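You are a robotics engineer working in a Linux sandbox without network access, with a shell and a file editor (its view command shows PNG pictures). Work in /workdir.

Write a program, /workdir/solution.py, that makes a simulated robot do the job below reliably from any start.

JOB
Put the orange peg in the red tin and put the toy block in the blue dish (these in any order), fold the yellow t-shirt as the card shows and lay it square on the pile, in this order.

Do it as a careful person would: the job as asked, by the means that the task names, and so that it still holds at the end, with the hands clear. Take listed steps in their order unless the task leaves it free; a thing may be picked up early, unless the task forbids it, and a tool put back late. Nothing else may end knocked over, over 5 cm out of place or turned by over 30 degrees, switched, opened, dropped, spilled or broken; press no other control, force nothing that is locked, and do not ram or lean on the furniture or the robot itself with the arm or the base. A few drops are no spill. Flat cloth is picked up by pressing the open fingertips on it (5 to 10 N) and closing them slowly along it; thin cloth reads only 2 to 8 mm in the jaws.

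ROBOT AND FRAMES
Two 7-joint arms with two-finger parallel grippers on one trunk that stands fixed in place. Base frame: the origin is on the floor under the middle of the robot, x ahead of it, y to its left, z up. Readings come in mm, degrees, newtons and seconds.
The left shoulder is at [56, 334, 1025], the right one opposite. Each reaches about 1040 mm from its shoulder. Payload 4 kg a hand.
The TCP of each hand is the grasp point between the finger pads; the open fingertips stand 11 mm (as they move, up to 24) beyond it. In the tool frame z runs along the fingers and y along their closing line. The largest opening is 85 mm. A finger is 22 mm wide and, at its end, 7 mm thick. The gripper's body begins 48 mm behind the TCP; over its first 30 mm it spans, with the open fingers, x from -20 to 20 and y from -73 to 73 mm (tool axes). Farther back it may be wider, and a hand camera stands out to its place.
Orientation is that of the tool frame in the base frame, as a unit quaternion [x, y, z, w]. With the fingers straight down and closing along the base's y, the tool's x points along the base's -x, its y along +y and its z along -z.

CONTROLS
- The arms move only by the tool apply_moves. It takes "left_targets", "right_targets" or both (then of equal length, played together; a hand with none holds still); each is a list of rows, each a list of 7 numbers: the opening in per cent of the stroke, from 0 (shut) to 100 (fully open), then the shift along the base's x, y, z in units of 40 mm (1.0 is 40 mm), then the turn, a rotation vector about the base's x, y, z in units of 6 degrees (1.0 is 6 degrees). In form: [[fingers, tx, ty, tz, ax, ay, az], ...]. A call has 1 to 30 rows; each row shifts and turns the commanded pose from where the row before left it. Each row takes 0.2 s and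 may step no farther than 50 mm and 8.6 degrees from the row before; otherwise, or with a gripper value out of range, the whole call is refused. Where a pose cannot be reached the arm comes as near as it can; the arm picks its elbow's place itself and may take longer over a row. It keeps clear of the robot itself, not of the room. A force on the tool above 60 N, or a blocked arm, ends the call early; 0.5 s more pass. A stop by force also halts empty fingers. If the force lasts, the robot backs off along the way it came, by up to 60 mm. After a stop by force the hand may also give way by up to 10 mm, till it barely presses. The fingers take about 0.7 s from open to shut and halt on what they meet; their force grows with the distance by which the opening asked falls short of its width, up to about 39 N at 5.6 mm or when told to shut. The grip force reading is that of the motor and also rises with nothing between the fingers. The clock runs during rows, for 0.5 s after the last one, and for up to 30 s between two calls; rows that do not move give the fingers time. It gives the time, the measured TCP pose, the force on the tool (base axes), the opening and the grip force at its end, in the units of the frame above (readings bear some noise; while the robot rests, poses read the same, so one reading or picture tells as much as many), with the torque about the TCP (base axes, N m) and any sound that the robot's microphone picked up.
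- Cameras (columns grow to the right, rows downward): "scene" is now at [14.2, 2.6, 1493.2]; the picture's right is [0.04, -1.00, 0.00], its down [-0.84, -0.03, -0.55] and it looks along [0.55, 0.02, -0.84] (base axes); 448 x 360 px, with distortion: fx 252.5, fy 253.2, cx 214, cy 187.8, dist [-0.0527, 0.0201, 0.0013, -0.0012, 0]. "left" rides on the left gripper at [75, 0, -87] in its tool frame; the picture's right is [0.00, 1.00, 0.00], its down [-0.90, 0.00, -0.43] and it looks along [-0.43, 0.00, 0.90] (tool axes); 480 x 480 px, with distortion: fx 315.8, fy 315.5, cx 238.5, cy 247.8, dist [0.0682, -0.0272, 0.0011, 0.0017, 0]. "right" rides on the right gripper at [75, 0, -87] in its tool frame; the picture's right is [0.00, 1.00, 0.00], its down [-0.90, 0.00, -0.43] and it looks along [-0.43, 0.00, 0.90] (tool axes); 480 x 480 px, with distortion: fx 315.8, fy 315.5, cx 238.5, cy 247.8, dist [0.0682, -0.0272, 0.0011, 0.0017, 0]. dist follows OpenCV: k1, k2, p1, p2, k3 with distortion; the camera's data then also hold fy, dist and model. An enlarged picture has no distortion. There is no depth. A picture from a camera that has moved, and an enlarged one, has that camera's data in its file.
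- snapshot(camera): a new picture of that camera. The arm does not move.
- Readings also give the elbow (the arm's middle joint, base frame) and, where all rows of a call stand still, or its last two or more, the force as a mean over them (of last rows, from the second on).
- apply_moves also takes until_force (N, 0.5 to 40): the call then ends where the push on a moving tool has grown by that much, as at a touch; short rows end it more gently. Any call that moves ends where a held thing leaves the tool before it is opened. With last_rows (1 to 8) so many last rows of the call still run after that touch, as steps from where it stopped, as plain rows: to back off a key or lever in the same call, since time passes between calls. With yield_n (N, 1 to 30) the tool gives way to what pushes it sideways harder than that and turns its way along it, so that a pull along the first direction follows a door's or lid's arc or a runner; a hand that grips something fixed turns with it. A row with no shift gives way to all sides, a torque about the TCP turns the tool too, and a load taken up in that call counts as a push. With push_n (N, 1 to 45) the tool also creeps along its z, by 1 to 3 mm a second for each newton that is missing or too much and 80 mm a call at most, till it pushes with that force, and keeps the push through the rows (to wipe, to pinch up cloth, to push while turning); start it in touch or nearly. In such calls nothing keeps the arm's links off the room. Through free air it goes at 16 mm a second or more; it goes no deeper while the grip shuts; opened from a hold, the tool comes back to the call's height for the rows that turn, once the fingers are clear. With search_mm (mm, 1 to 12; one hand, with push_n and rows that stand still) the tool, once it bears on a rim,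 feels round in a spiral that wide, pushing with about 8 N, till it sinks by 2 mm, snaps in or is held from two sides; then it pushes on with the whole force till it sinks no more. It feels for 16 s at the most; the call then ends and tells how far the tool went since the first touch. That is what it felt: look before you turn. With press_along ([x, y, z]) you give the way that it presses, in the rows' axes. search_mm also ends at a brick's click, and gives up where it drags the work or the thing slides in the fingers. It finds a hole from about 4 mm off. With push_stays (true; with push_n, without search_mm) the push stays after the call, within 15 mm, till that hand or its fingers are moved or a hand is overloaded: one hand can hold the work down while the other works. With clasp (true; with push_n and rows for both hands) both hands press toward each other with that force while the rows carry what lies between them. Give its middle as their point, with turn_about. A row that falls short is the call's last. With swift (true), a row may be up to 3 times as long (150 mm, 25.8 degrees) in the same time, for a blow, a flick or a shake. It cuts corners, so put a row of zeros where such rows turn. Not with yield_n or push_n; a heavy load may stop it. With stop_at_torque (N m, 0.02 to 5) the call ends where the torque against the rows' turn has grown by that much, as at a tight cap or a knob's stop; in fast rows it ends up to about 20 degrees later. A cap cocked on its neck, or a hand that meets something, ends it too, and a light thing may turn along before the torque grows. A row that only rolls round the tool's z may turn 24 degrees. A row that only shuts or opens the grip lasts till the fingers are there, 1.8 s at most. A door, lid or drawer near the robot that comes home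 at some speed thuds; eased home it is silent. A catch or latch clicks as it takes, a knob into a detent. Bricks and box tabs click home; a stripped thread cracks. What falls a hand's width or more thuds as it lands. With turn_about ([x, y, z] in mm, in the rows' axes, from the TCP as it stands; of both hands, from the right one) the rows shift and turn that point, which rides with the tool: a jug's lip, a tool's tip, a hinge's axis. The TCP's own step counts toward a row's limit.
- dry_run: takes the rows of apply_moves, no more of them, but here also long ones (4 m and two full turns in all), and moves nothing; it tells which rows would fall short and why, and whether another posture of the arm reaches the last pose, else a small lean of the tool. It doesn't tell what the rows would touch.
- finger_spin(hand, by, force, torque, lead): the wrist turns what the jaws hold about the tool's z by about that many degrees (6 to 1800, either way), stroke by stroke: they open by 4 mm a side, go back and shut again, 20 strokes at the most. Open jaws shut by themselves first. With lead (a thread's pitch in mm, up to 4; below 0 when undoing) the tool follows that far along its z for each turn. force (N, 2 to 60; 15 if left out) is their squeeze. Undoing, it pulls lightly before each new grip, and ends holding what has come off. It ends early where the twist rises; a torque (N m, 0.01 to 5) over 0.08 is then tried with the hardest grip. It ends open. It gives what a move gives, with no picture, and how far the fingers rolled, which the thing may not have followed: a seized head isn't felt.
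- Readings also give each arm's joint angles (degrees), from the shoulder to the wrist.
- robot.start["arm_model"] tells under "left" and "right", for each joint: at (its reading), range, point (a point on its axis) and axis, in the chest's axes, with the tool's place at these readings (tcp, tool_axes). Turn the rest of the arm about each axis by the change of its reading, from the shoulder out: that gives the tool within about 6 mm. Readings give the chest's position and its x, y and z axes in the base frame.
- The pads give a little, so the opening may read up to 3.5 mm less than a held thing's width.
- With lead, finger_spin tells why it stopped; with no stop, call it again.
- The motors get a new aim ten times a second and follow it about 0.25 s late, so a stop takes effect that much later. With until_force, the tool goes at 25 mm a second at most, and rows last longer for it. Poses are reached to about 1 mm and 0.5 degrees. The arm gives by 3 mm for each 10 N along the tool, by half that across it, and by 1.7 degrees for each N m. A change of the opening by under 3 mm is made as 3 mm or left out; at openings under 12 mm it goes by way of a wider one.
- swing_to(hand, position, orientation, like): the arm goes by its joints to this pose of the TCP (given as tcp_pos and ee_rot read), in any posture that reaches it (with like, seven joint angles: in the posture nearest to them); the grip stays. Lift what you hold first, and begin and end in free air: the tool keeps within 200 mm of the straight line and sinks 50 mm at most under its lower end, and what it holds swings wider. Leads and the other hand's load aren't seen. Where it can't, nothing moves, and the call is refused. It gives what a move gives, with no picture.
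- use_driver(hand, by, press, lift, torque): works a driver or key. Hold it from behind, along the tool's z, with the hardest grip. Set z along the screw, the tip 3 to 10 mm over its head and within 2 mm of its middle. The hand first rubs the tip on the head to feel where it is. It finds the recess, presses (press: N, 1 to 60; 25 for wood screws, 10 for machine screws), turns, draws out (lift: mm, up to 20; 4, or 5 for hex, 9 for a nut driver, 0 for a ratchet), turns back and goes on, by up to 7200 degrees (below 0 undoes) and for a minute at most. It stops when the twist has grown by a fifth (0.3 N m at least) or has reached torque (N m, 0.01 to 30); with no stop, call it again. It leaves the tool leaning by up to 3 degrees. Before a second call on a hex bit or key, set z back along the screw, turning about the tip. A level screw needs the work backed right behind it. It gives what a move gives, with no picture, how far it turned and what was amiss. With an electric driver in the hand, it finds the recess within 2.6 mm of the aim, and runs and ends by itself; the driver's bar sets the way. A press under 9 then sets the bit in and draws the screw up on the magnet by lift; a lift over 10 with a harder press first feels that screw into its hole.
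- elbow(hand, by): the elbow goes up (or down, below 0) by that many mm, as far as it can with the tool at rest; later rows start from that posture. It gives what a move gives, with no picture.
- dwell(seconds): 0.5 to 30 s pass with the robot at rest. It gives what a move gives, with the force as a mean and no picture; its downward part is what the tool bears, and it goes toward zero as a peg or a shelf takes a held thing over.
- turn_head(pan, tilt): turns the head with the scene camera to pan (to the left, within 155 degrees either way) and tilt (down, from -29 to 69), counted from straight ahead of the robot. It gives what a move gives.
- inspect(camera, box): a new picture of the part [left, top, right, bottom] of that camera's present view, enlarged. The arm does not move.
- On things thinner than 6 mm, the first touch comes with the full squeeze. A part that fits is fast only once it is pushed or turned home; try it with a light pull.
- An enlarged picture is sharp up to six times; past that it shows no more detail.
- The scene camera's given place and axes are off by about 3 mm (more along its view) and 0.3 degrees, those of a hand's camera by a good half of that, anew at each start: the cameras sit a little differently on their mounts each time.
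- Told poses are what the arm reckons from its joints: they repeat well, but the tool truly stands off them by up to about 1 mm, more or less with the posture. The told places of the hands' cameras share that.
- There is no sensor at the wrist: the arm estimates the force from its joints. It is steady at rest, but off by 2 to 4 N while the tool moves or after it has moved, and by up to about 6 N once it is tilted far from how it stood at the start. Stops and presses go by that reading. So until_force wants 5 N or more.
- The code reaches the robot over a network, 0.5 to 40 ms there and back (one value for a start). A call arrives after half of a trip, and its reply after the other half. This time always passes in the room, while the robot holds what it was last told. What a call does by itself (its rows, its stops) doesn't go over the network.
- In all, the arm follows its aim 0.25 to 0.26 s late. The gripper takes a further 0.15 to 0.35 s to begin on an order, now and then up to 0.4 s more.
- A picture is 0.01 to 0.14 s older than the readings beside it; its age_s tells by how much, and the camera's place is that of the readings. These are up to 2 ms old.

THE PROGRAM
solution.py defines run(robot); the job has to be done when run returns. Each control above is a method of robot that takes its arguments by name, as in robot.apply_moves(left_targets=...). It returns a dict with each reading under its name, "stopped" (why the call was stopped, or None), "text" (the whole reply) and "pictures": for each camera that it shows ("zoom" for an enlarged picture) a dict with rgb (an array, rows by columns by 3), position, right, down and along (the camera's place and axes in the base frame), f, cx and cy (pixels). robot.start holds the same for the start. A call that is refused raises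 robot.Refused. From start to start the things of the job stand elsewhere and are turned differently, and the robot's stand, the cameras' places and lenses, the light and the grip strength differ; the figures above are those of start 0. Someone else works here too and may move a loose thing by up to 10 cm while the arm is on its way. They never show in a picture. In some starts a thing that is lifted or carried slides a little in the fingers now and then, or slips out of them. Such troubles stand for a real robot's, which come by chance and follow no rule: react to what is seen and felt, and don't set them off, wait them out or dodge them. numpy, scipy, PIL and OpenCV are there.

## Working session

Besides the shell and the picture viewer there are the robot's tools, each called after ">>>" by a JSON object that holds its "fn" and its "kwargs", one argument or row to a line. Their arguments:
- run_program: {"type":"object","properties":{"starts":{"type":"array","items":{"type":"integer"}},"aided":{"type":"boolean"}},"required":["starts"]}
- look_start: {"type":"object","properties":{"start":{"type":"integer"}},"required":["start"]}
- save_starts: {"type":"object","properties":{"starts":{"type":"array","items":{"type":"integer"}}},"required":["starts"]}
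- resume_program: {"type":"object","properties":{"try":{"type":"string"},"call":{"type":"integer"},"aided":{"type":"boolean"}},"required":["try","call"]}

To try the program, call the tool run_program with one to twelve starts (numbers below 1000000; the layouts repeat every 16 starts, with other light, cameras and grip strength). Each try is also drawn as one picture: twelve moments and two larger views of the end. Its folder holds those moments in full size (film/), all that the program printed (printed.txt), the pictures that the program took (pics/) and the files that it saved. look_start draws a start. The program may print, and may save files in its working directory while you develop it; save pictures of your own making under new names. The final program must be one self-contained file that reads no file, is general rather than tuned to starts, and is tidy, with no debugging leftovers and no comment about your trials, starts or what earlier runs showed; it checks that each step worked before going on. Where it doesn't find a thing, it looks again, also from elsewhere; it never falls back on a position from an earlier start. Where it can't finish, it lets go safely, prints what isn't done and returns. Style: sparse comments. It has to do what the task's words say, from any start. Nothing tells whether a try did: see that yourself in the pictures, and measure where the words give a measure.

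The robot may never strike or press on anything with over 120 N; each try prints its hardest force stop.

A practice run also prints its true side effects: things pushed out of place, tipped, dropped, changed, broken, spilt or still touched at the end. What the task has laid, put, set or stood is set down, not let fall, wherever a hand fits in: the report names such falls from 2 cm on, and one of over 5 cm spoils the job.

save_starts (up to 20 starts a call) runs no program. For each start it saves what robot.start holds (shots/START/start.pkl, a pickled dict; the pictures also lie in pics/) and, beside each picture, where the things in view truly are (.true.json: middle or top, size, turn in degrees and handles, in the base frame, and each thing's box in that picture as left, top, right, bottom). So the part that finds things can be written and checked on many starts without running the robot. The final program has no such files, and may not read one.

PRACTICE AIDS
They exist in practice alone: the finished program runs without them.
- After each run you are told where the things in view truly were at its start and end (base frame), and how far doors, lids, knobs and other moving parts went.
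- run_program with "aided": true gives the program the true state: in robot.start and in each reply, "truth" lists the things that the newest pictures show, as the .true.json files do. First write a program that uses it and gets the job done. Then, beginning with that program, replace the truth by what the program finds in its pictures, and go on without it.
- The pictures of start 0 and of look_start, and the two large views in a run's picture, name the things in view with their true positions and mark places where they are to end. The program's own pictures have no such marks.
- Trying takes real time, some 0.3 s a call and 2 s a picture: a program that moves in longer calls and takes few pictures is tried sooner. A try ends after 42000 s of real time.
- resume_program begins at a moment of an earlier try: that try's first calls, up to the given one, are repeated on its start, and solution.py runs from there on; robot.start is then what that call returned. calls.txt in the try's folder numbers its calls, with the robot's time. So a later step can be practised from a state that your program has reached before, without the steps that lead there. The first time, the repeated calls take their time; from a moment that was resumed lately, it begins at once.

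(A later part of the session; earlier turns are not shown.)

View /tmp/b.png

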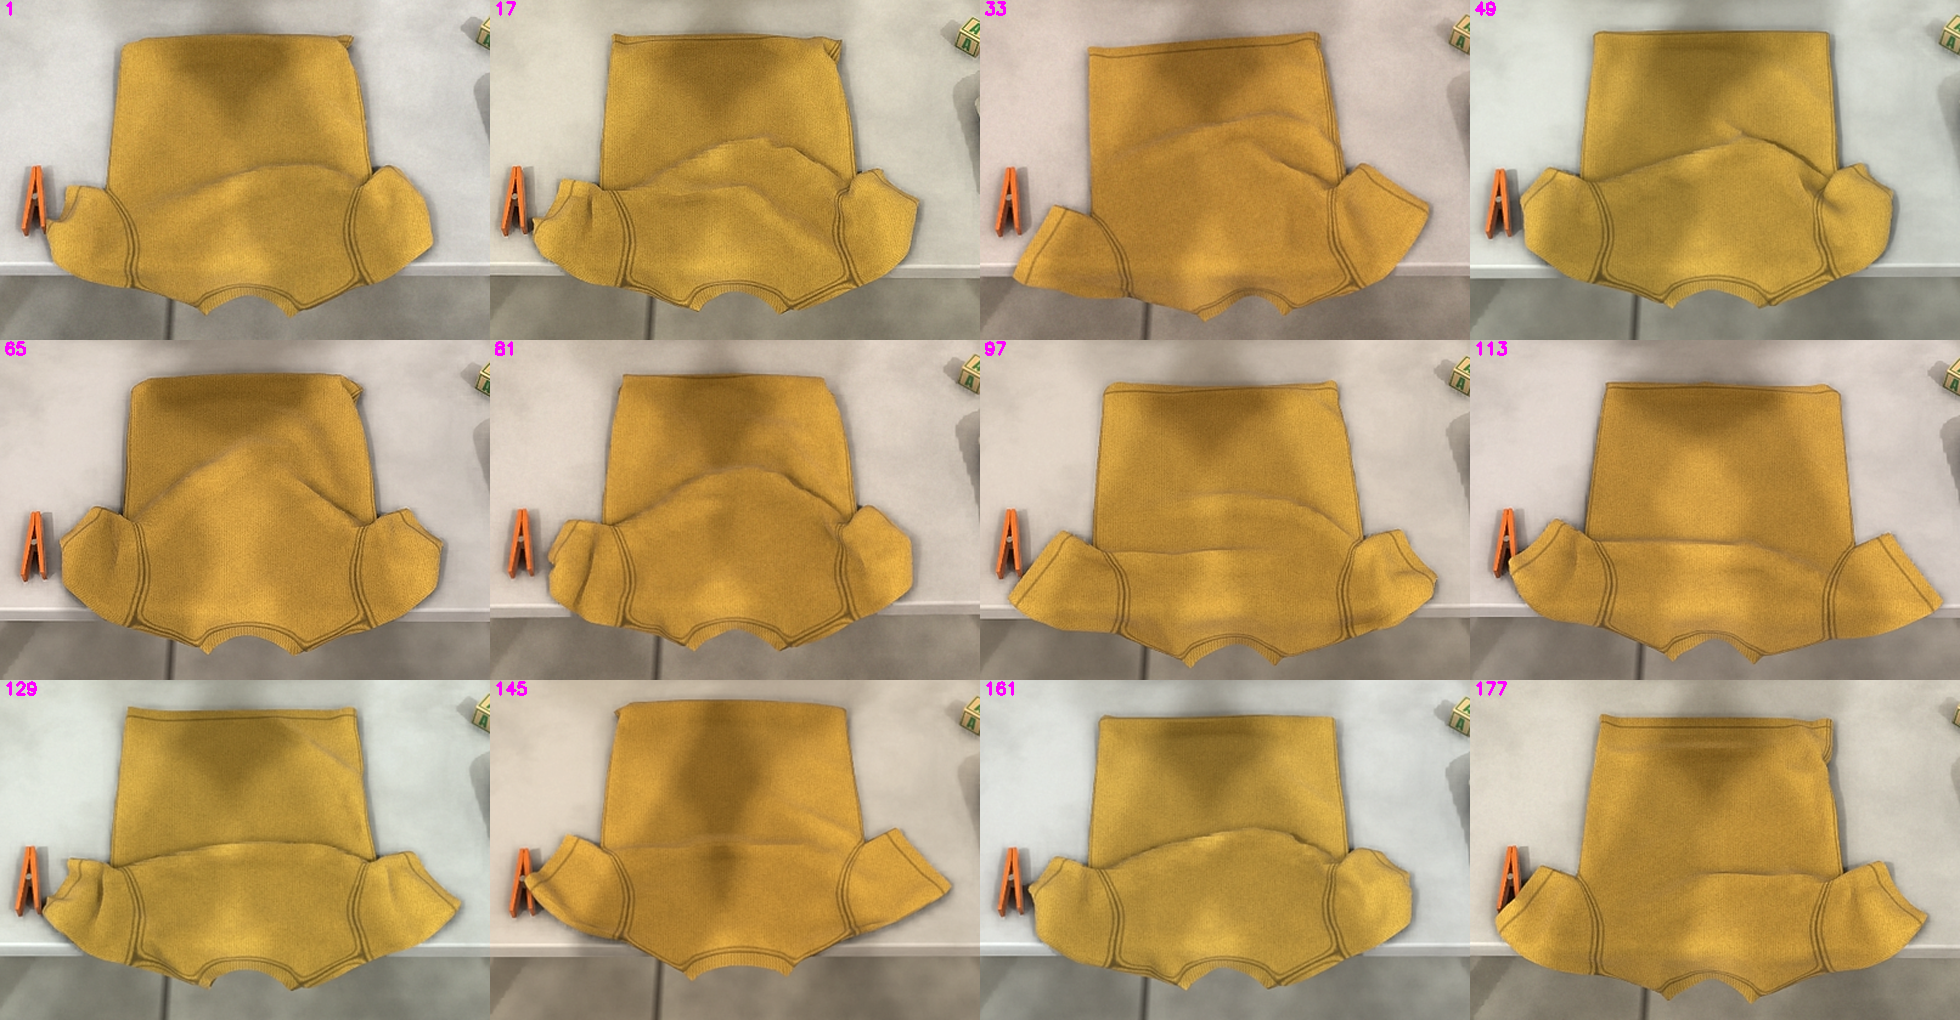

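View /tmp/a.png

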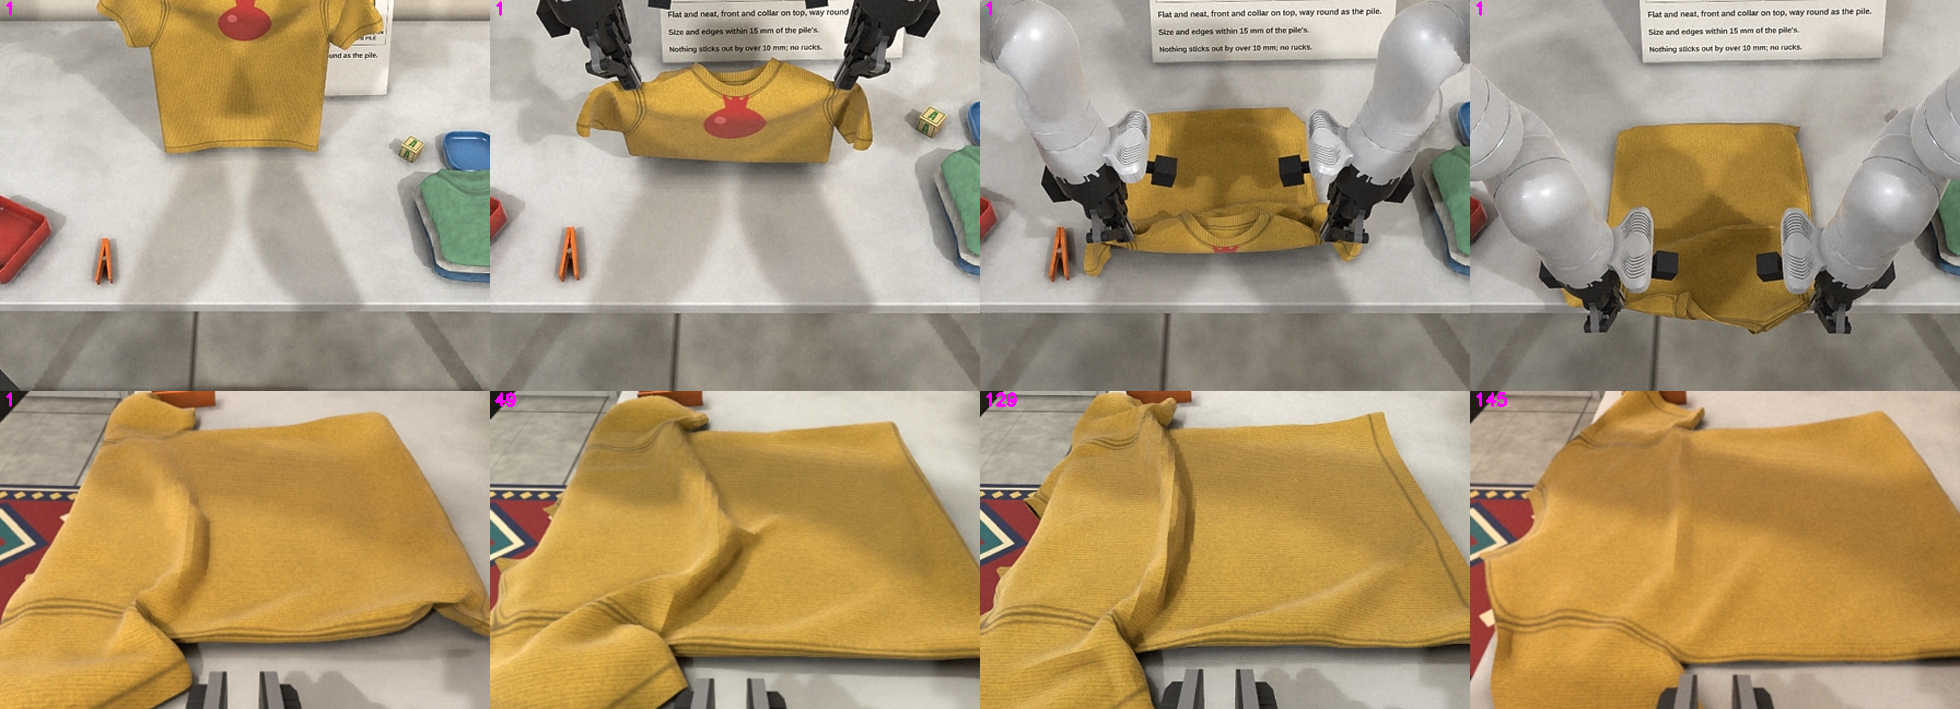

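```bash
cd /workdir; cat parts/a.py; ls dev; ls
```

```text
"""Put the peg in the tin and the block in the dish, then fold the t-shirt on to the pile."""
from dataclasses import dataclass, replace

import cv2
import numpy as np
from scipy import ndimage, optimize
from scipy.spatial.transform import Rotation

SIDE = {"left": 1, "right": -1}
X, Y, Z = np.eye(3)
TABLE = 740.0
CLOTH = TABLE + 3
FINGERTIP = np.array([0, 0, 24.0])
MM_PER_PERCENT = 0.85


class Trouble(Exception):
    """A step that could not be done."""


# Geometry

def unit(v):
    return np.asarray(v, float) / np.linalg.norm(v)


def level(p, z=0.0):
    return np.array([p[0], p[1], z], float)


def across(v):
    return np.cross(Z, v)


def heading(degrees):
    return np.array([np.cos(np.radians(degrees)), np.sin(np.radians(degrees)), 0])


def bearing(v):
    return np.degrees(np.arctan2(v[1], v[0]))


def turn(axis, degrees):
    return Rotation.from_rotvec(unit(axis) * degrees, degrees=True)


def attitude(facing, lean=0.0, tilt=0.0, toward=X):
    """Fingers down with the camera on the `facing` side, swung that way by lean and `toward` by tilt."""
    facing = unit(level(facing))
    down = Rotation.from_matrix(np.stack([facing, np.cross(-Z, facing), -Z], 1))
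    return turn(np.cross(-Z, toward), tilt) * turn(np.cross(-Z, facing), lean) * down


def stretch(hand, tip, rot):
    """Distance from the shoulder to the wrist with the fingertips at tip."""
    return np.linalg.norm(tip - rot.apply([0, 0, 334]) - [56, 334 * SIDE[hand], 1025])


def least_lean(hand, tip, facing, least=0, tilt=0.0, toward=X):
    """The smallest lean with which the hand gets to tip."""
    leans = np.arange(least, 66.0)
    spans = np.array([stretch(hand, tip, attitude(facing, a, tilt, toward)) for a in leans])
    return leans[np.argmax(spans < 708)] if spans.min() < 708 else leans[spans.argmin()]


# Motion

class Rig:
    """The robot, moved by waypoints of its fingertips."""

    def __init__(self, robot):
        self.robot = robot
        self.now = robot.start
        self.gap = {hand: min(85.0, self.width(hand)) for hand in SIDE}
        self.scene = None

    def rot(self, hand):
        return Rotation.from_quat(self.now[hand + "_ee_rot"])

    def tip(self, hand):
        return self.now[hand + "_tcp_pos"] + self.rot(hand).apply(FINGERTIP)

    def width(self, hand):
        return self.now[hand + "_gripper_width"]

    def force(self, hand):
        return np.array(self.now[hand + "_ft_force"])

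    def send(self, rows, **options):
        """rows: hand -> [(opening in mm, shift, turn in degrees)]. True if they all ran."""
        targets = {hand + "_targets": [[float(min(100, gap / MM_PER_PERCENT)), *map(float, shift / 40),
                                        *map(float, spin / 6)] for gap, shift, spin in own]
                   for hand, own in rows.items()}
        self.now = self.robot.apply_moves(**targets, **options)
        self.gap.update({hand: own[-1][0] for hand, own in rows.items()})
        return not self.now["stopped"] and "out of reach" not in self.now["text"]

    def move(self, paths, step=45.0, **options):
        """paths: hand -> equally many (tip, rotation or None). True if the hands got there."""
        rows = {hand: [] for hand in paths}
        at = {hand: (self.tip(hand), self.rot(hand)) for hand in paths}
        for goals in zip(*paths.values()):
            legs = {}
            for hand, (tip, rot) in zip(paths, goals):
                tip0, rot0 = at[hand]
                rot = rot0 if rot is None else rot
                shift = tip - rot.apply(FINGERTIP) - tip0 + rot0.apply(FINGERTIP)
                legs[hand] = shift, (rot * rot0.inv()).as_rotvec(degrees=True)
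                at[hand] = tip, rot
            n = max(int(max(np.linalg.norm(shift) / step, np.linalg.norm(spin) / 8)) + 1
                    for shift, spin in legs.values())
            for hand, (shift, spin) in legs.items():
                rows[hand] += [(self.gap[hand], shift / n, spin / n)] * n
        count = len(next(iter(rows.values())))
        return all(self.send({hand: own[i:i + 30] for hand, own in rows.items()}, **options)
                   for i in range(0, count, 30))

    def go(self, paths, step=45.0):
        """Like move, for moves that have to arrive."""
        if not self.move(paths, step):
            if max(np.linalg.norm(self.tip(hand) - path[-1][0]) for hand, path in paths.items()) > 8:
                raise Trouble("an arm could not make its move")

    def shift(self, shifts, step=45.0, **options):
        return self.move({hand: [(self.tip(hand) + by, None)] for hand, by in shifts.items()}, step, **options)

    def jaws(self, gaps, rows=1, **options):
        return self.send({hand: [(gap, np.zeros(3), np.zeros(3))] * rows for hand, gap in gaps.items()}, **options)

    def travel(self, goals, height=TABLE + 140):
        """Through free air to hand -> (tip, rotation), the camera turning by way of the far side."""
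        paths = {}
        for hand, (tip, rot) in goals.items():
            here = self.tip(hand)
            start, end = level(here, max(here[2], height)), level(tip, max(tip[2], height))
            first, last = (bearing(r.apply(X)) for r in (self.rot(hand), rot))
            half = (rot * self.rot(hand).inv()).as_rotvec() / 2
            middle = Rotation.from_rotvec(half) * self.rot(hand)
            if abs(first - last) > 150:
                middle = attitude(heading((first + last) / 2))
            paths[hand] = [(within_reach(hand, start, self.rot(hand)), None),
                           (within_reach(hand, (start + end) / 2, middle), middle),
                           (within_reach(hand, end, rot), rot), (tip, rot)]
        self.go(paths)

    def park(self, *hands):
        goals = {hand: rest_pose(hand) for hand in hands or SIDE}
        goals = {hand: pose for hand, pose in goals.items() if np.linalg.norm(self.tip(hand) - pose[0]) > 15}
        if goals:
            self.travel(goals)

    def unwind(self, hand):
        """To the resting place in the usual posture, whatever the wrist's present turn."""
        tip, rot = rest_pose(hand)
        self.shift({hand: Z * max(0, tip[2] - self.tip(hand)[2])})
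        self.now = self.robot.swing_to(hand=hand, position=(tip - rot.apply(FINGERTIP)).tolist(),
                                       orientation=rot.as_quat().tolist(), like=[0, 35, -20, 90, 10, 65, -10])

    def snapshot(self, camera):
        return self.robot.snapshot(camera=camera)["pictures"][camera]

    def survey(self, middle, half):
        """An enlarged scene picture of a square of the table."""
        corners = [level(middle, z) + [dx, dy, 0] for dx in (-half, half) for dy in (-half, half)
                   for z in (TABLE, TABLE + 60)]
        pixels = project(self.scene, np.array(corners))
        size = self.scene["rgb"].shape[1::-1]
        box = np.r_[np.clip(pixels.min(0), 0, size), np.clip(pixels.max(0) + 1, 0, size)]
        return self.robot.inspect(camera="scene", box=[int(v) for v in box])["pictures"]["zoom"]


def rest_pose(hand):
    return np.array([430, 560 * SIDE[hand], TABLE + 230]), attitude(X)


def within_reach(hand, tip, rot):
    """tip, drawn level toward or away from the shoulder as far as the arm needs."""
    for _ in range(40):
        span = stretch(hand, tip, rot)
        if 290 < span < 712:
            break
        out = unit(level(tip - rot.apply([0, 0, 334]) - [56, 334 * SIDE[hand], 0]))
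        tip = tip + out * (5 if span <= 290 else -5)
    return tip

col.py
e1.py
e2.py
e3.py
e4.py
e5.py
e6.py
e7.py
grid.py
kin.py
lab.py
lib.py
mk.sh
mock.py
mont.py
multi.py
ort.py
t1.py
vis.py
dev
parts
pics
runs
shots
solution.py
start0
```

```bash
cd /workdir; cat parts/d.py; cat parts/e.py; cat parts/dev.py; cat dev/mk.sh
```

```text
# Handling cloth

@dataclass
class Pinch:
    """A hold on the cloth's edge: the jaws close along `out`, which points off the cloth."""
    edge: np.ndarray
    out: np.ndarray
    facing: np.ndarray
    lean: float
    depth: float = 18.0
    tilt: float = 0.0
    thickness: float = 3.0

    def rot(self):
        return attitude(self.facing, self.lean, self.tilt, -self.out)

    def nib(self):
        """From the middle of the fingertips to their lowest part."""
        return self.rot().apply([-11 * min(1, self.lean / 20), 0, 0])

    def held(self):
        """Where the fingertips are once they have shut."""
        return level(self.edge - self.depth * self.out, TABLE + 1) - self.nib()


def sideways(out, toward):
    return across(out) * np.sign(across(out) @ toward)


def press(rig, hands, newtons):
    """The push to ask for, allowing for what the force reads in free air."""
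    return {"push_n": newtons + float(np.clip(np.mean([rig.force(hand)[2] for hand in hands]), -1, 3)),
            "press_along": [0, 0, -1]}


def take(rig, pinches, refine=True):
    """Pinch the cloth's edge with each hand; True if all of them have it."""
    gaps = {hand: p.depth + 8 for hand, p in pinches.items()}

    def above(hand, height):
        p = pinches[hand]
        return p.held() + p.out * gaps[hand] / 2 + Z * (p.thickness + height), p.rot()

    rig.jaws(gaps)
    rig.travel({hand: above(hand, 40) for hand in pinches}, TABLE + 100)
    for hand, p in pinches.items() if refine else ():
        plan = Plan(rig.snapshot(hand), p.edge, 90, TABLE + p.thickness)
        offset = edge_offset(plan, plan.shirt(), p.edge + 8 * p.facing, p.out)
        note(rig, f"offset {offset}")
        p.edge = p.edge + (offset or 0) * p.out
    rig.go({hand: [above(hand, 18), above(hand, 2)] for hand in pinches}, 16)
    push = press(rig, pinches, 7)
    rig.jaws(gaps, 4, **push)
    note(rig, "down")
    # The inner finger stays where it is, so that the shirt isn't dragged.
    rig.send({hand: [(gaps[hand] * k, -p.out * gaps[hand] / 6, np.zeros(3)) for k in (0.66, 0.33, 0)]
              + [(0, np.zeros(3), np.zeros(3))] for hand, p in pinches.items()}, **push)
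    note(rig, "shut")
    rig.shift({hand: Z * 10 for hand in pinches})
    return holding(rig, pinches)


def holding(rig, hands):
    return all(rig.width(hand) > 0.8 for hand in hands)


def let_go(rig, ways, sweep):
    """Open a little and slide off the cloth's edge, each hand along its way."""
    rig.jaws({hand: rig.width(hand) + 11 for hand in ways})
    rig.move({hand: [(rig.tip(hand) + way * sweep, None), (rig.tip(hand) + way * (sweep + 8) + Z * 50, None)]
              for hand, way in ways.items()}, 18)


def mirror(v, normal):
    return v - 2 * (v @ normal) * normal


def swung(start, end, k):
    return heading(bearing(start) + k * ((bearing(end) - bearing(start) + 180) % 360 - 180))


def fold_over(rig, pinches, line, out, ends, height, sweep):
    """Carry the pinched edge in an arch over the fold; ends: hand -> (facing, lean, tilt) on arrival."""
    paths = {}
    for hand, p in pinches.items():
        facing, lean, tilt = ends[hand]
        start = level(rig.tip(hand) + p.nib())
        radius = (start - line) @ out
        paths[hand] = []
        for k in np.linspace(0.2, 1, 9):
            now = swung(p.facing, facing, k)
            q = replace(p, facing=now, out=swung(p.out, sideways(facing, out), k), lean=p.lean + k * (lean - p.lean),
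                        tilt=p.tilt - k * (tilt + p.tilt))
            arch = -out * radius * (1 - np.cos(np.pi * k)) + Z * (0.85 * radius * np.sin(np.pi * k) + k * height)
            paths[hand].append((within_reach(hand, start + Z * TABLE + arch - q.nib(), q.rot()), q.rot()))
    rig.go(paths, 25)
    note(rig, "over")
    kept = holding(rig, pinches)
    peek(rig, *pinches)
    let_go(rig, {hand: sideways(ends[hand][0], -out) for hand in pinches}, sweep)
    return kept


# The t-shirt

def spread_shirt(rig, middle):
    rig.park()
    return fit_shirt(Plan(rig.survey(middle, 270), middle, 330))


def turn_face_down(rig, shirt, lane, edge):
    """Hang the shirt by its sleeves and lay it back toward the robot, the collar over the table's edge."""
    along = unit(level(CUFF_TOP - SHOULDER))
    grip = SHOULDER + K["flip_at"] * along[:2]
    pinches = {}
    for hand, side in SIDE.items():
        inward = unit(shirt.at(SHOULDER, side) - shirt.at(CUFF_TOP, side))
        p = Pinch(shirt.at(grip, side), sideways(inward, shirt.axis), inward, 20, depth=K["flip_c"], tilt=K["flip_tilt"])
        pinches[hand] = replace(p, lean=least_lean(hand, p.held() + Z * 40, inward, K["flip_lean"], p.tilt, -p.out))
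    if not take(rig, pinches):
        return False
    nibs = [rig.tip(hand) + p.nib() for hand, p in pinches.items()]
    half = np.linalg.norm(nibs[0] - nibs[1]) / 2 + K["flip_w"]
    drop = np.mean([(nib - shirt.hem) @ shirt.axis for nib in nibs])
    near = edge + K["flip_end"]
    far = near + drop + K["flip_far"]

    def both(x, z, roll=K["flip_roll"], pitch=0, wider=0):
        while True:
            rots = {hand: attitude(-side * Y, roll, pitch) for hand, side in SIDE.items()}
            poses = {hand: ([x, lane + side * (half + wider), z] + rots[hand].apply([10, 0, 0]), rots[hand])
                     for hand, side in SIDE.items()}
            if pitch > 60 or max(stretch(hand, *poses[hand]) for hand in SIDE) < 708:
                return poses
            pitch += 1

    top = TABLE + drop + K["flip_top"]
    poses = [{hand: (rig.tip(hand) - 15 * X + 55 * Z, None) for hand in SIDE},
             both(min(far - 70, 680), TABLE + 235), both(far - 40, top), both(far, top)]
    rig.go({hand: [pose[hand] for pose in poses] for hand in SIDE}, 35)
    note(rig, "hang")
    if K["pics"]: rig.survey(np.array([650, lane, 0]), 330)
    kept = holding(rig, SIDE)
    r, e = K["flip_roll"], K["flip_roll2"]
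    d = (K["flip_far"] - 8) / 3
    poses = [both(far - 15, top - 18), both(far - 70 - d, TABLE + drop - 55), both(far - 140 - 2 * d, TABLE + drop - 125, (2 * r + e) / 3),
             both(near + 65, TABLE + 66, (r + 2 * e) / 3), both(near + 15, TABLE + 18, e, 5), both(near, TABLE + 8, e, K["flip_pitch"])]
    for part in ([poses[:3], poses[3:4], poses[4:]] if K["pics"] else [poses]):
        rig.go({hand: [pose[hand] for pose in part] for hand in SIDE}, K["flip_step"])
        if K["pics"]: rig.survey(np.array([600, lane, 0]), 280)
    note(rig, "low")
    let_go(rig, {hand: -X for hand in SIDE}, K["flip_sweep"])
    rig.shift({hand: 60 * X + 60 * Z for hand in SIDE})
    return kept


def draw_out(rig, middle, hem_goal):
    """Draw the shirt away from the robot by its hem, which takes out the rucks."""
    rig.park()
    plan = Plan(rig.survey(middle, 270), middle, 330)
    cloth = plan.points(plan.shirt())
    body = cloth[cloth[:, 0] > cloth[:, 0].max() - 90]
    lane = body[:, 1].mean()
    spots = {}
    for hand, side in SIDE.items():
        y = lane + 115 * side
        spots[hand] = np.array([body[np.abs(body[:, 1] - y) < 12, 0].max() - 25, y, TABLE + 12])
    ends = {hand: np.array([hem_goal - 25, spots[hand][1] + 2 * SIDE[hand], spots[hand][2]]) for hand in SIDE}
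    facings = {hand: heading(-35 * side) for hand, side in SIDE.items()}
    rots = {hand: attitude(facings[hand], least_lean(hand, ends[hand], facings[hand], 20)) for hand in SIDE}
    gaps = {hand: 20 for hand in SIDE}
    rig.jaws(gaps)
    rig.travel({hand: (spots[hand], rots[hand]) for hand in SIDE}, TABLE + 100)
    push = press(rig, SIDE, 5)
    rig.jaws(gaps, 4, **push)
    note(rig, "press")
    rig.shift({hand: ends[hand] - spots[hand] for hand in SIDE}, 12, **push)
    note(rig, "drawn")
    rig.shift({hand: Z * 60 - X * 0 for hand in SIDE})


def cuff_of(plan, shirt, side):
    """The two ends of a cuff that still lies beside the shirt."""
    cloth = plan.points(plan.shirt())
    own = (cloth - shirt.hem) @ np.stack([shirt.axis, shirt.out(side)], 1)
    keep = own[:, 1] > 150
    if keep.sum() < 500:
        return None
    return [cloth[keep][np.argmax(own[keep] @ way)] for way in ((0.28, 0.96), (-0.8, 0.6))]


def fold_side(rig, shirt, side, half, under):
    """Fold one side in, first near the hem and then by the cuff."""
    hand, out = "left" if side > 0 else "right", shirt.out(side)
    line = shirt.hem + half * out

    def arrival(p, tilt):
        end, facing = p.held() - 2 * ((p.held() - line) @ out) * out + Z * 20, mirror(p.facing, out)
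        while tilt > 0 and stretch(hand, end, attitude(facing, p.lean, tilt, sideways(facing, out))) > 708:
            tilt -= 2
        return {hand: (facing, p.lean, tilt)}

    p = Pinch(shirt.at((K["seam_u"], HEM_CORNER[1]), side), out, sideways(out, X), 0, depth=K["seam_c"])
    end = p.held() - 2 * ((p.held() - line) @ out) * out
    p.lean = max(least_lean(hand, p.held() + Z * 40, p.facing),
                 min(30, least_lean(hand, end + Z * 20, p.facing, 0, K["seam_t"], out)),
                 least_lean(hand, end + Z * 20, p.facing))
    if not take(rig, {hand: p}):
        return False
    fold_over(rig, {hand: p}, p.edge - (HEM_CORNER[1] - half) * out, out, arrival(p, K["seam_t"]), K["seam_h"], K["seam_s"])
    rig.park(hand)
    middle = shirt.at((200, 0))
    ends = cuff_of(Plan(rig.survey(middle, 270), middle, 330), shirt, side)
    if ends is None:
        return False
    way = unit(ends[1] - ends[0])
    p = Pinch((ends[0] + ends[1]) / 2, sideways(way, out), way * np.sign(way[0]), 0, depth=K["cuff_c"])
    flat = shirt.at((CUFF_LOW + CUFF_TOP) / 2, side)
    line = line + out * ((p.edge - flat) @ out) / 2
    seen = p.edge
    if not take(rig, {hand: p}):
        return False
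    fold_over(rig, {hand: p}, line + p.edge - seen, out, arrival(p, K["cuff_t"]), K["cuff_h"] + under, K["cuff_s"])
    rig.park(hand)
    return True


def outline_from_above(rig, hand, middle, z):
    """The box round the shirt, and its points."""
    plan = Plan(look_down(rig, hand, middle, 100, 310, -SIDE[hand] * Y), middle, 280, z)
    cloth = plan.points(plan.shirt())
    if len(cloth) < 10000:
        raise Trouble("the t-shirt was lost from sight")
    return box_round(cloth).along(X), cloth


def corner_pinches(box, cloth, end, slant, inset, **style):
    """Pinches at both corners of one end (1 far, -1 near) of the folded shirt."""
    pinches = {}
    for hand, side in SIDE.items():
        way, aside = box.axis * end, across(box.axis) * side
        own = (cloth - box.middle) @ np.stack([way, aside], 1)
        v = np.percentile(own[own[:, 0] > box.length / 2 - 50, 1], 99) - inset
        u = own[np.abs(own[:, 1] - v) < 4, 0].max()
        out = way * np.cos(np.radians(slant)) + aside * np.sin(np.radians(slant))
        pinches[hand] = Pinch(box.middle + u * way + v * aside, out, sideways(out, -aside), **style)
    return pinches


def fold_hem(rig, middle):
    """Bring the hem up to the collar."""
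    box, cloth = outline_from_above(rig, "right", middle, TABLE + 6)
    note(rig, f"strip {box}")
    pinches = corner_pinches(box, cloth, 1, K["hem_slant"], K["hem_in"], lean=K["hem_lean"], depth=K["hem_c"], tilt=K["hem_tilt"], thickness=6)
    for hand, p in pinches.items():
        p.lean = least_lean(hand, p.held() + Z * 45, p.facing, p.lean, p.tilt, -p.out)
    rig.travel({hand: (pinches[hand].held() + Z * 110 + Y * side * 60 - X * 50, pinches[hand].rot())
                for hand, side in SIDE.items()})
    if not take(rig, pinches, False):
        return False
    ends = {hand: (swung(-side * across(box.axis), mirror(pinches[hand].facing, box.axis), K["hem_yaw"]), K["hem_lean"], K["hem_t"])
            for hand, side in SIDE.items()}
    return fold_over(rig, pinches, box.middle + K["hem_line"] * box.axis, box.axis, ends, K["hem_h"], K["hem_s"])


def turn_on_to_pile(rig, middle, pile):
    """Hang the folded shirt by its shoulders and lay it on the pile, away from the robot."""
    rig.park("left")
    box, cloth = outline_from_above(rig, "right", middle, TABLE + 10)
    note(rig, f"bundle {box}")
    pinches = corner_pinches(box, cloth, -1, K["top_slant"], K["top_in"], lean=K["top_lean"], depth=K["top_c"], tilt=K["top_tilt"], thickness=K["top_th"])
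    rig.travel({hand: (pinches[hand].held() + Z * 110 + Y * side * 60 + X * 40, pinches[hand].rot())
                for hand, side in SIDE.items()})
    if not take(rig, pinches, False):
        return False
    peek(rig, *SIDE)
    grips = {hand: rig.tip(hand) + p.nib() - box.middle for hand, p in pinches.items()}
    aside = {hand: grip @ across(box.axis) for hand, grip in grips.items()}
    drop = box.length / 2 - np.mean([grip @ box.axis for grip in grips.values()])
    top = pile.middle[2]

    def both(base, axis, forward, z, k, tilt):
        """The hands `forward` of the fold's place `base`, k of the way through their turn."""
        poses = {}
        for hand, p in pinches.items():
            slant = K["top_slant"] * (2 * k - 1)
            facing = heading(bearing(axis) - SIDE[hand] * (90 - slant))
            q = replace(p, facing=facing, out=sideways(facing, -axis), tilt=tilt)
            point = level(base + forward * axis + aside[hand] * across(axis), z)
            q.lean = least_lean(hand, point + Z * 8, facing, p.lean, tilt, -q.out)
            poses[hand] = point - q.nib(), q.rot()
        return poses

    def follow(poses):
        rig.go({hand: [pose[hand] for pose in poses] for hand in SIDE}, 25)

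    fold = box.middle + box.axis * box.length / 2
    goal = pile.middle + pile.axis * (K["lay_end"] - box.length / 2)
    tilt = K["top_tilt"]
    follow([both(fold, box.axis, -drop * np.cos(a), TABLE + 5 + 0.95 * drop * np.sin(a), a / np.pi, tilt * (1 - a / 2))
            for a in np.radians([20, 40, 60, 80])]
           + [both(fold, box.axis, -30, top + drop + 25, 0.7, 0),
              both(goal, pile.axis, K["lay_touch"], top + drop + 25, 0.8, 0)])
    note(rig, "hang")
    kept = holding(rig, SIDE)
    peek(rig, "scene")
    follow([both(goal, pile.axis, K["lay_touch"] + k * (drop - K["lay_touch"]),
                 top + K["lay_h"] * k + (drop - 3) * (1 - k ** K["lay_p"]), 0.8 + 0.2 * k, 0) for k in np.linspace(0, 1, 9)])
    note(rig, "laid")
    peek(rig, *SIDE)
    let_go(rig, {hand: sideways(rig.rot(hand).apply(Z), pile.axis) for hand in SIDE}, K["lay_s"])
    return kept


def measure_pile(rig, pile):
    """The top of the pile, its height from two views."""
    views = [look_down(rig, "right", pile.middle + Y * y, 100, 330, X) for y in (70, -70)]
    z = TABLE + 60
    for _ in range(2):
        boxes = [find_pile(view, pile.middle, 200, z) for view in views]
        if None in boxes:
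            raise Trouble("the pile was not found")
        base = views[0]["position"][1] - views[1]["position"][1]
        gap = (boxes[0].middle - boxes[1].middle)[1]
        z = views[0]["position"][2] - (views[0]["position"][2] - z) * base / (base - gap)
    return Box(level((boxes[0].middle + boxes[1].middle) / 2, z), unit(boxes[0].axis + boxes[1].axis),
               boxes[0].length, boxes[0].width)


def run(robot):
    rig = Rig(robot)
    setup(robot)
    rig.now = robot.turn_head(pan=0, tilt=50)
    rig.scene = rig.snapshot("scene")
    for hand in SIDE:
        rig.unwind(hand)
    pile = search(rig, lambda *view: find_pile(*view, TABLE + 60), "pile", (-1, 1, 0))
    if K["small"]:
        tin = stow(rig, PEG, TIN, 1, pile)
        stow(rig, BLOCK, DISH, -1, pile)
    else:
        tin = search_for(rig, TIN, 1)
    if K["upto"] >= 4: pile = measure_pile(rig, pile)
    note(rig, f"pile {pile}")
    if K["upto"] < 1: return
    middle = np.array([630, 40, TABLE])
    shirt = spread_shirt(rig, middle)
    edge = table_edge(rig.survey(shirt.hem, 250), shirt.hem)
    lane = max(pile.corners()[:, 1].max() + 262, min(0, tin.corners()[:, 1].min() - 245))
    note(rig, f"shirt {shirt} edge {edge} lane {lane}")
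    note(rig, f"flip {turn_face_down(rig, shirt, lane, edge)}")
    middle = np.array([edge + 200, lane, TABLE])
    if K["upto"] == 1:
        rig.park(); rig.survey(middle, 250)
        rig.travel({"right": (np.array([540, lane - 190, 790]), attitude(Y, 60))}); rig.snapshot("right"); return
    draw_out(rig, middle, edge + K["hem_goal"])
    shirt = spread_shirt(rig, middle)
    note(rig, f"shirt {shirt}")
    if K["upto"] < 2: return
    for side, under in ((1, 0), (-1, 5)):
        note(rig, f"side {fold_side(rig, shirt, side, K['half'], under)}")
        rig.survey(middle, 270)
    if K["upto"] < 3: return
    note(rig, f"hem {fold_hem(rig, middle)}")
    rig.park()
    rig.survey(middle, 270)
    if K["upto"] < 4: return
    note(rig, f"top {turn_on_to_pile(rig, middle - 90 * X, pile)}")
    rig.park()
    rig.survey(pile.middle, 140)
    note(rig, f"end {outline_from_above(rig, 'right', pile.middle, pile.middle[2] + 10)[0]}")
    rig.park()

import time
np.set_printoptions(precision=2, suppress=True)
T0 = time.time()
K = dict(small=1, upto=4, pics=0, flip_at=30, flip_tilt=3, flip_lean=20, flip_roll=20, flip_roll2=5, flip_pitch=8, flip_top=5, flip_step=30, flip_c=22, flip_w=4, flip_end=-5, flip_far=8, flip_sweep=20, hem_goal=400, half=90,
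         seam_u=45, seam_c=17, seam_t=20, seam_h=11, seam_s=12, cuff_c=16, cuff_t=20, cuff_h=12, cuff_s=12,
         hem_slant=30, hem_lean=34, hem_in=22, hem_c=20, hem_tilt=5, hem_yaw=0.6, hem_t=10, hem_line=5, hem_h=22, hem_s=15,
         top_slant=30, top_in=22, top_lean=34, top_c=24, top_tilt=15, top_th=6, lay_end=0, lay_touch=5, lay_h=14, lay_p=1.4, lay_s=20)
VARIANTS = {}
def setup(robot):
    f = robot.start["pictures"]["scene"]["f"]
    k = {254.5: 0, 184.4: 1, 209.9: 2, 191.6: 3, 248.3: 4, 191.2: 5, 211.7: 6, 250.2: 7, 199.8: 8, 190.3: 9, 238.3: 10, 217.7: 11}.get(f)
    K.update(VARIANTS.get("all", {})); K.update(VARIANTS.get(k, {}))
def note(rig, tag):
    n = rig.now; i = lambda v: [int(round(x)) for x in v]
    open("log.txt", "a").write(" ".join([f"{tag} t={n['t']} rt={time.time()-T0:.0f}", "STOP " + str(n["stopped"])[:100] if n["stopped"] else ""]
        + [f"| {h[0]} {i(rig.tip(h))} F{i(rig.force(h))} w{rig.width(h)}" for h in SIDE if np.linalg.norm(rig.tip(h)-rest_pose(h)[0])>15]) + "\n")
def peek(rig, *cams):
    for c in cams: rig.snapshot(c)
_send = Rig.send
def _logged(self, rows, **o):
    ok = _send(self, rows, **o)
    if not ok or "heard" in self.now["text"] or "sound" in self.now["text"]:
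        note(self, "!! " + " / ".join(l[:160] for l in self.now["text"].splitlines() if any(w in l for w in ("short", "sound", "heard", "slid", "reach"))) + " q" + str([[int(a) for a in self.now[h+"_joint angles"]] for h in rows]))
    return ok
Rig.send = _logged
#!/bin/bash
# usage: mk.sh 'python dict of variants'
cd /workdir; cat parts/a.py parts/b.py parts/c.py parts/d.py parts/e.py parts/dev.py > solution.py; echo "VARIANTS = ${1:-{\}}" >> solution.py; python3 -c "import ast;ast.parse(open('solution.py').read())" && tail -1 solution.py
```

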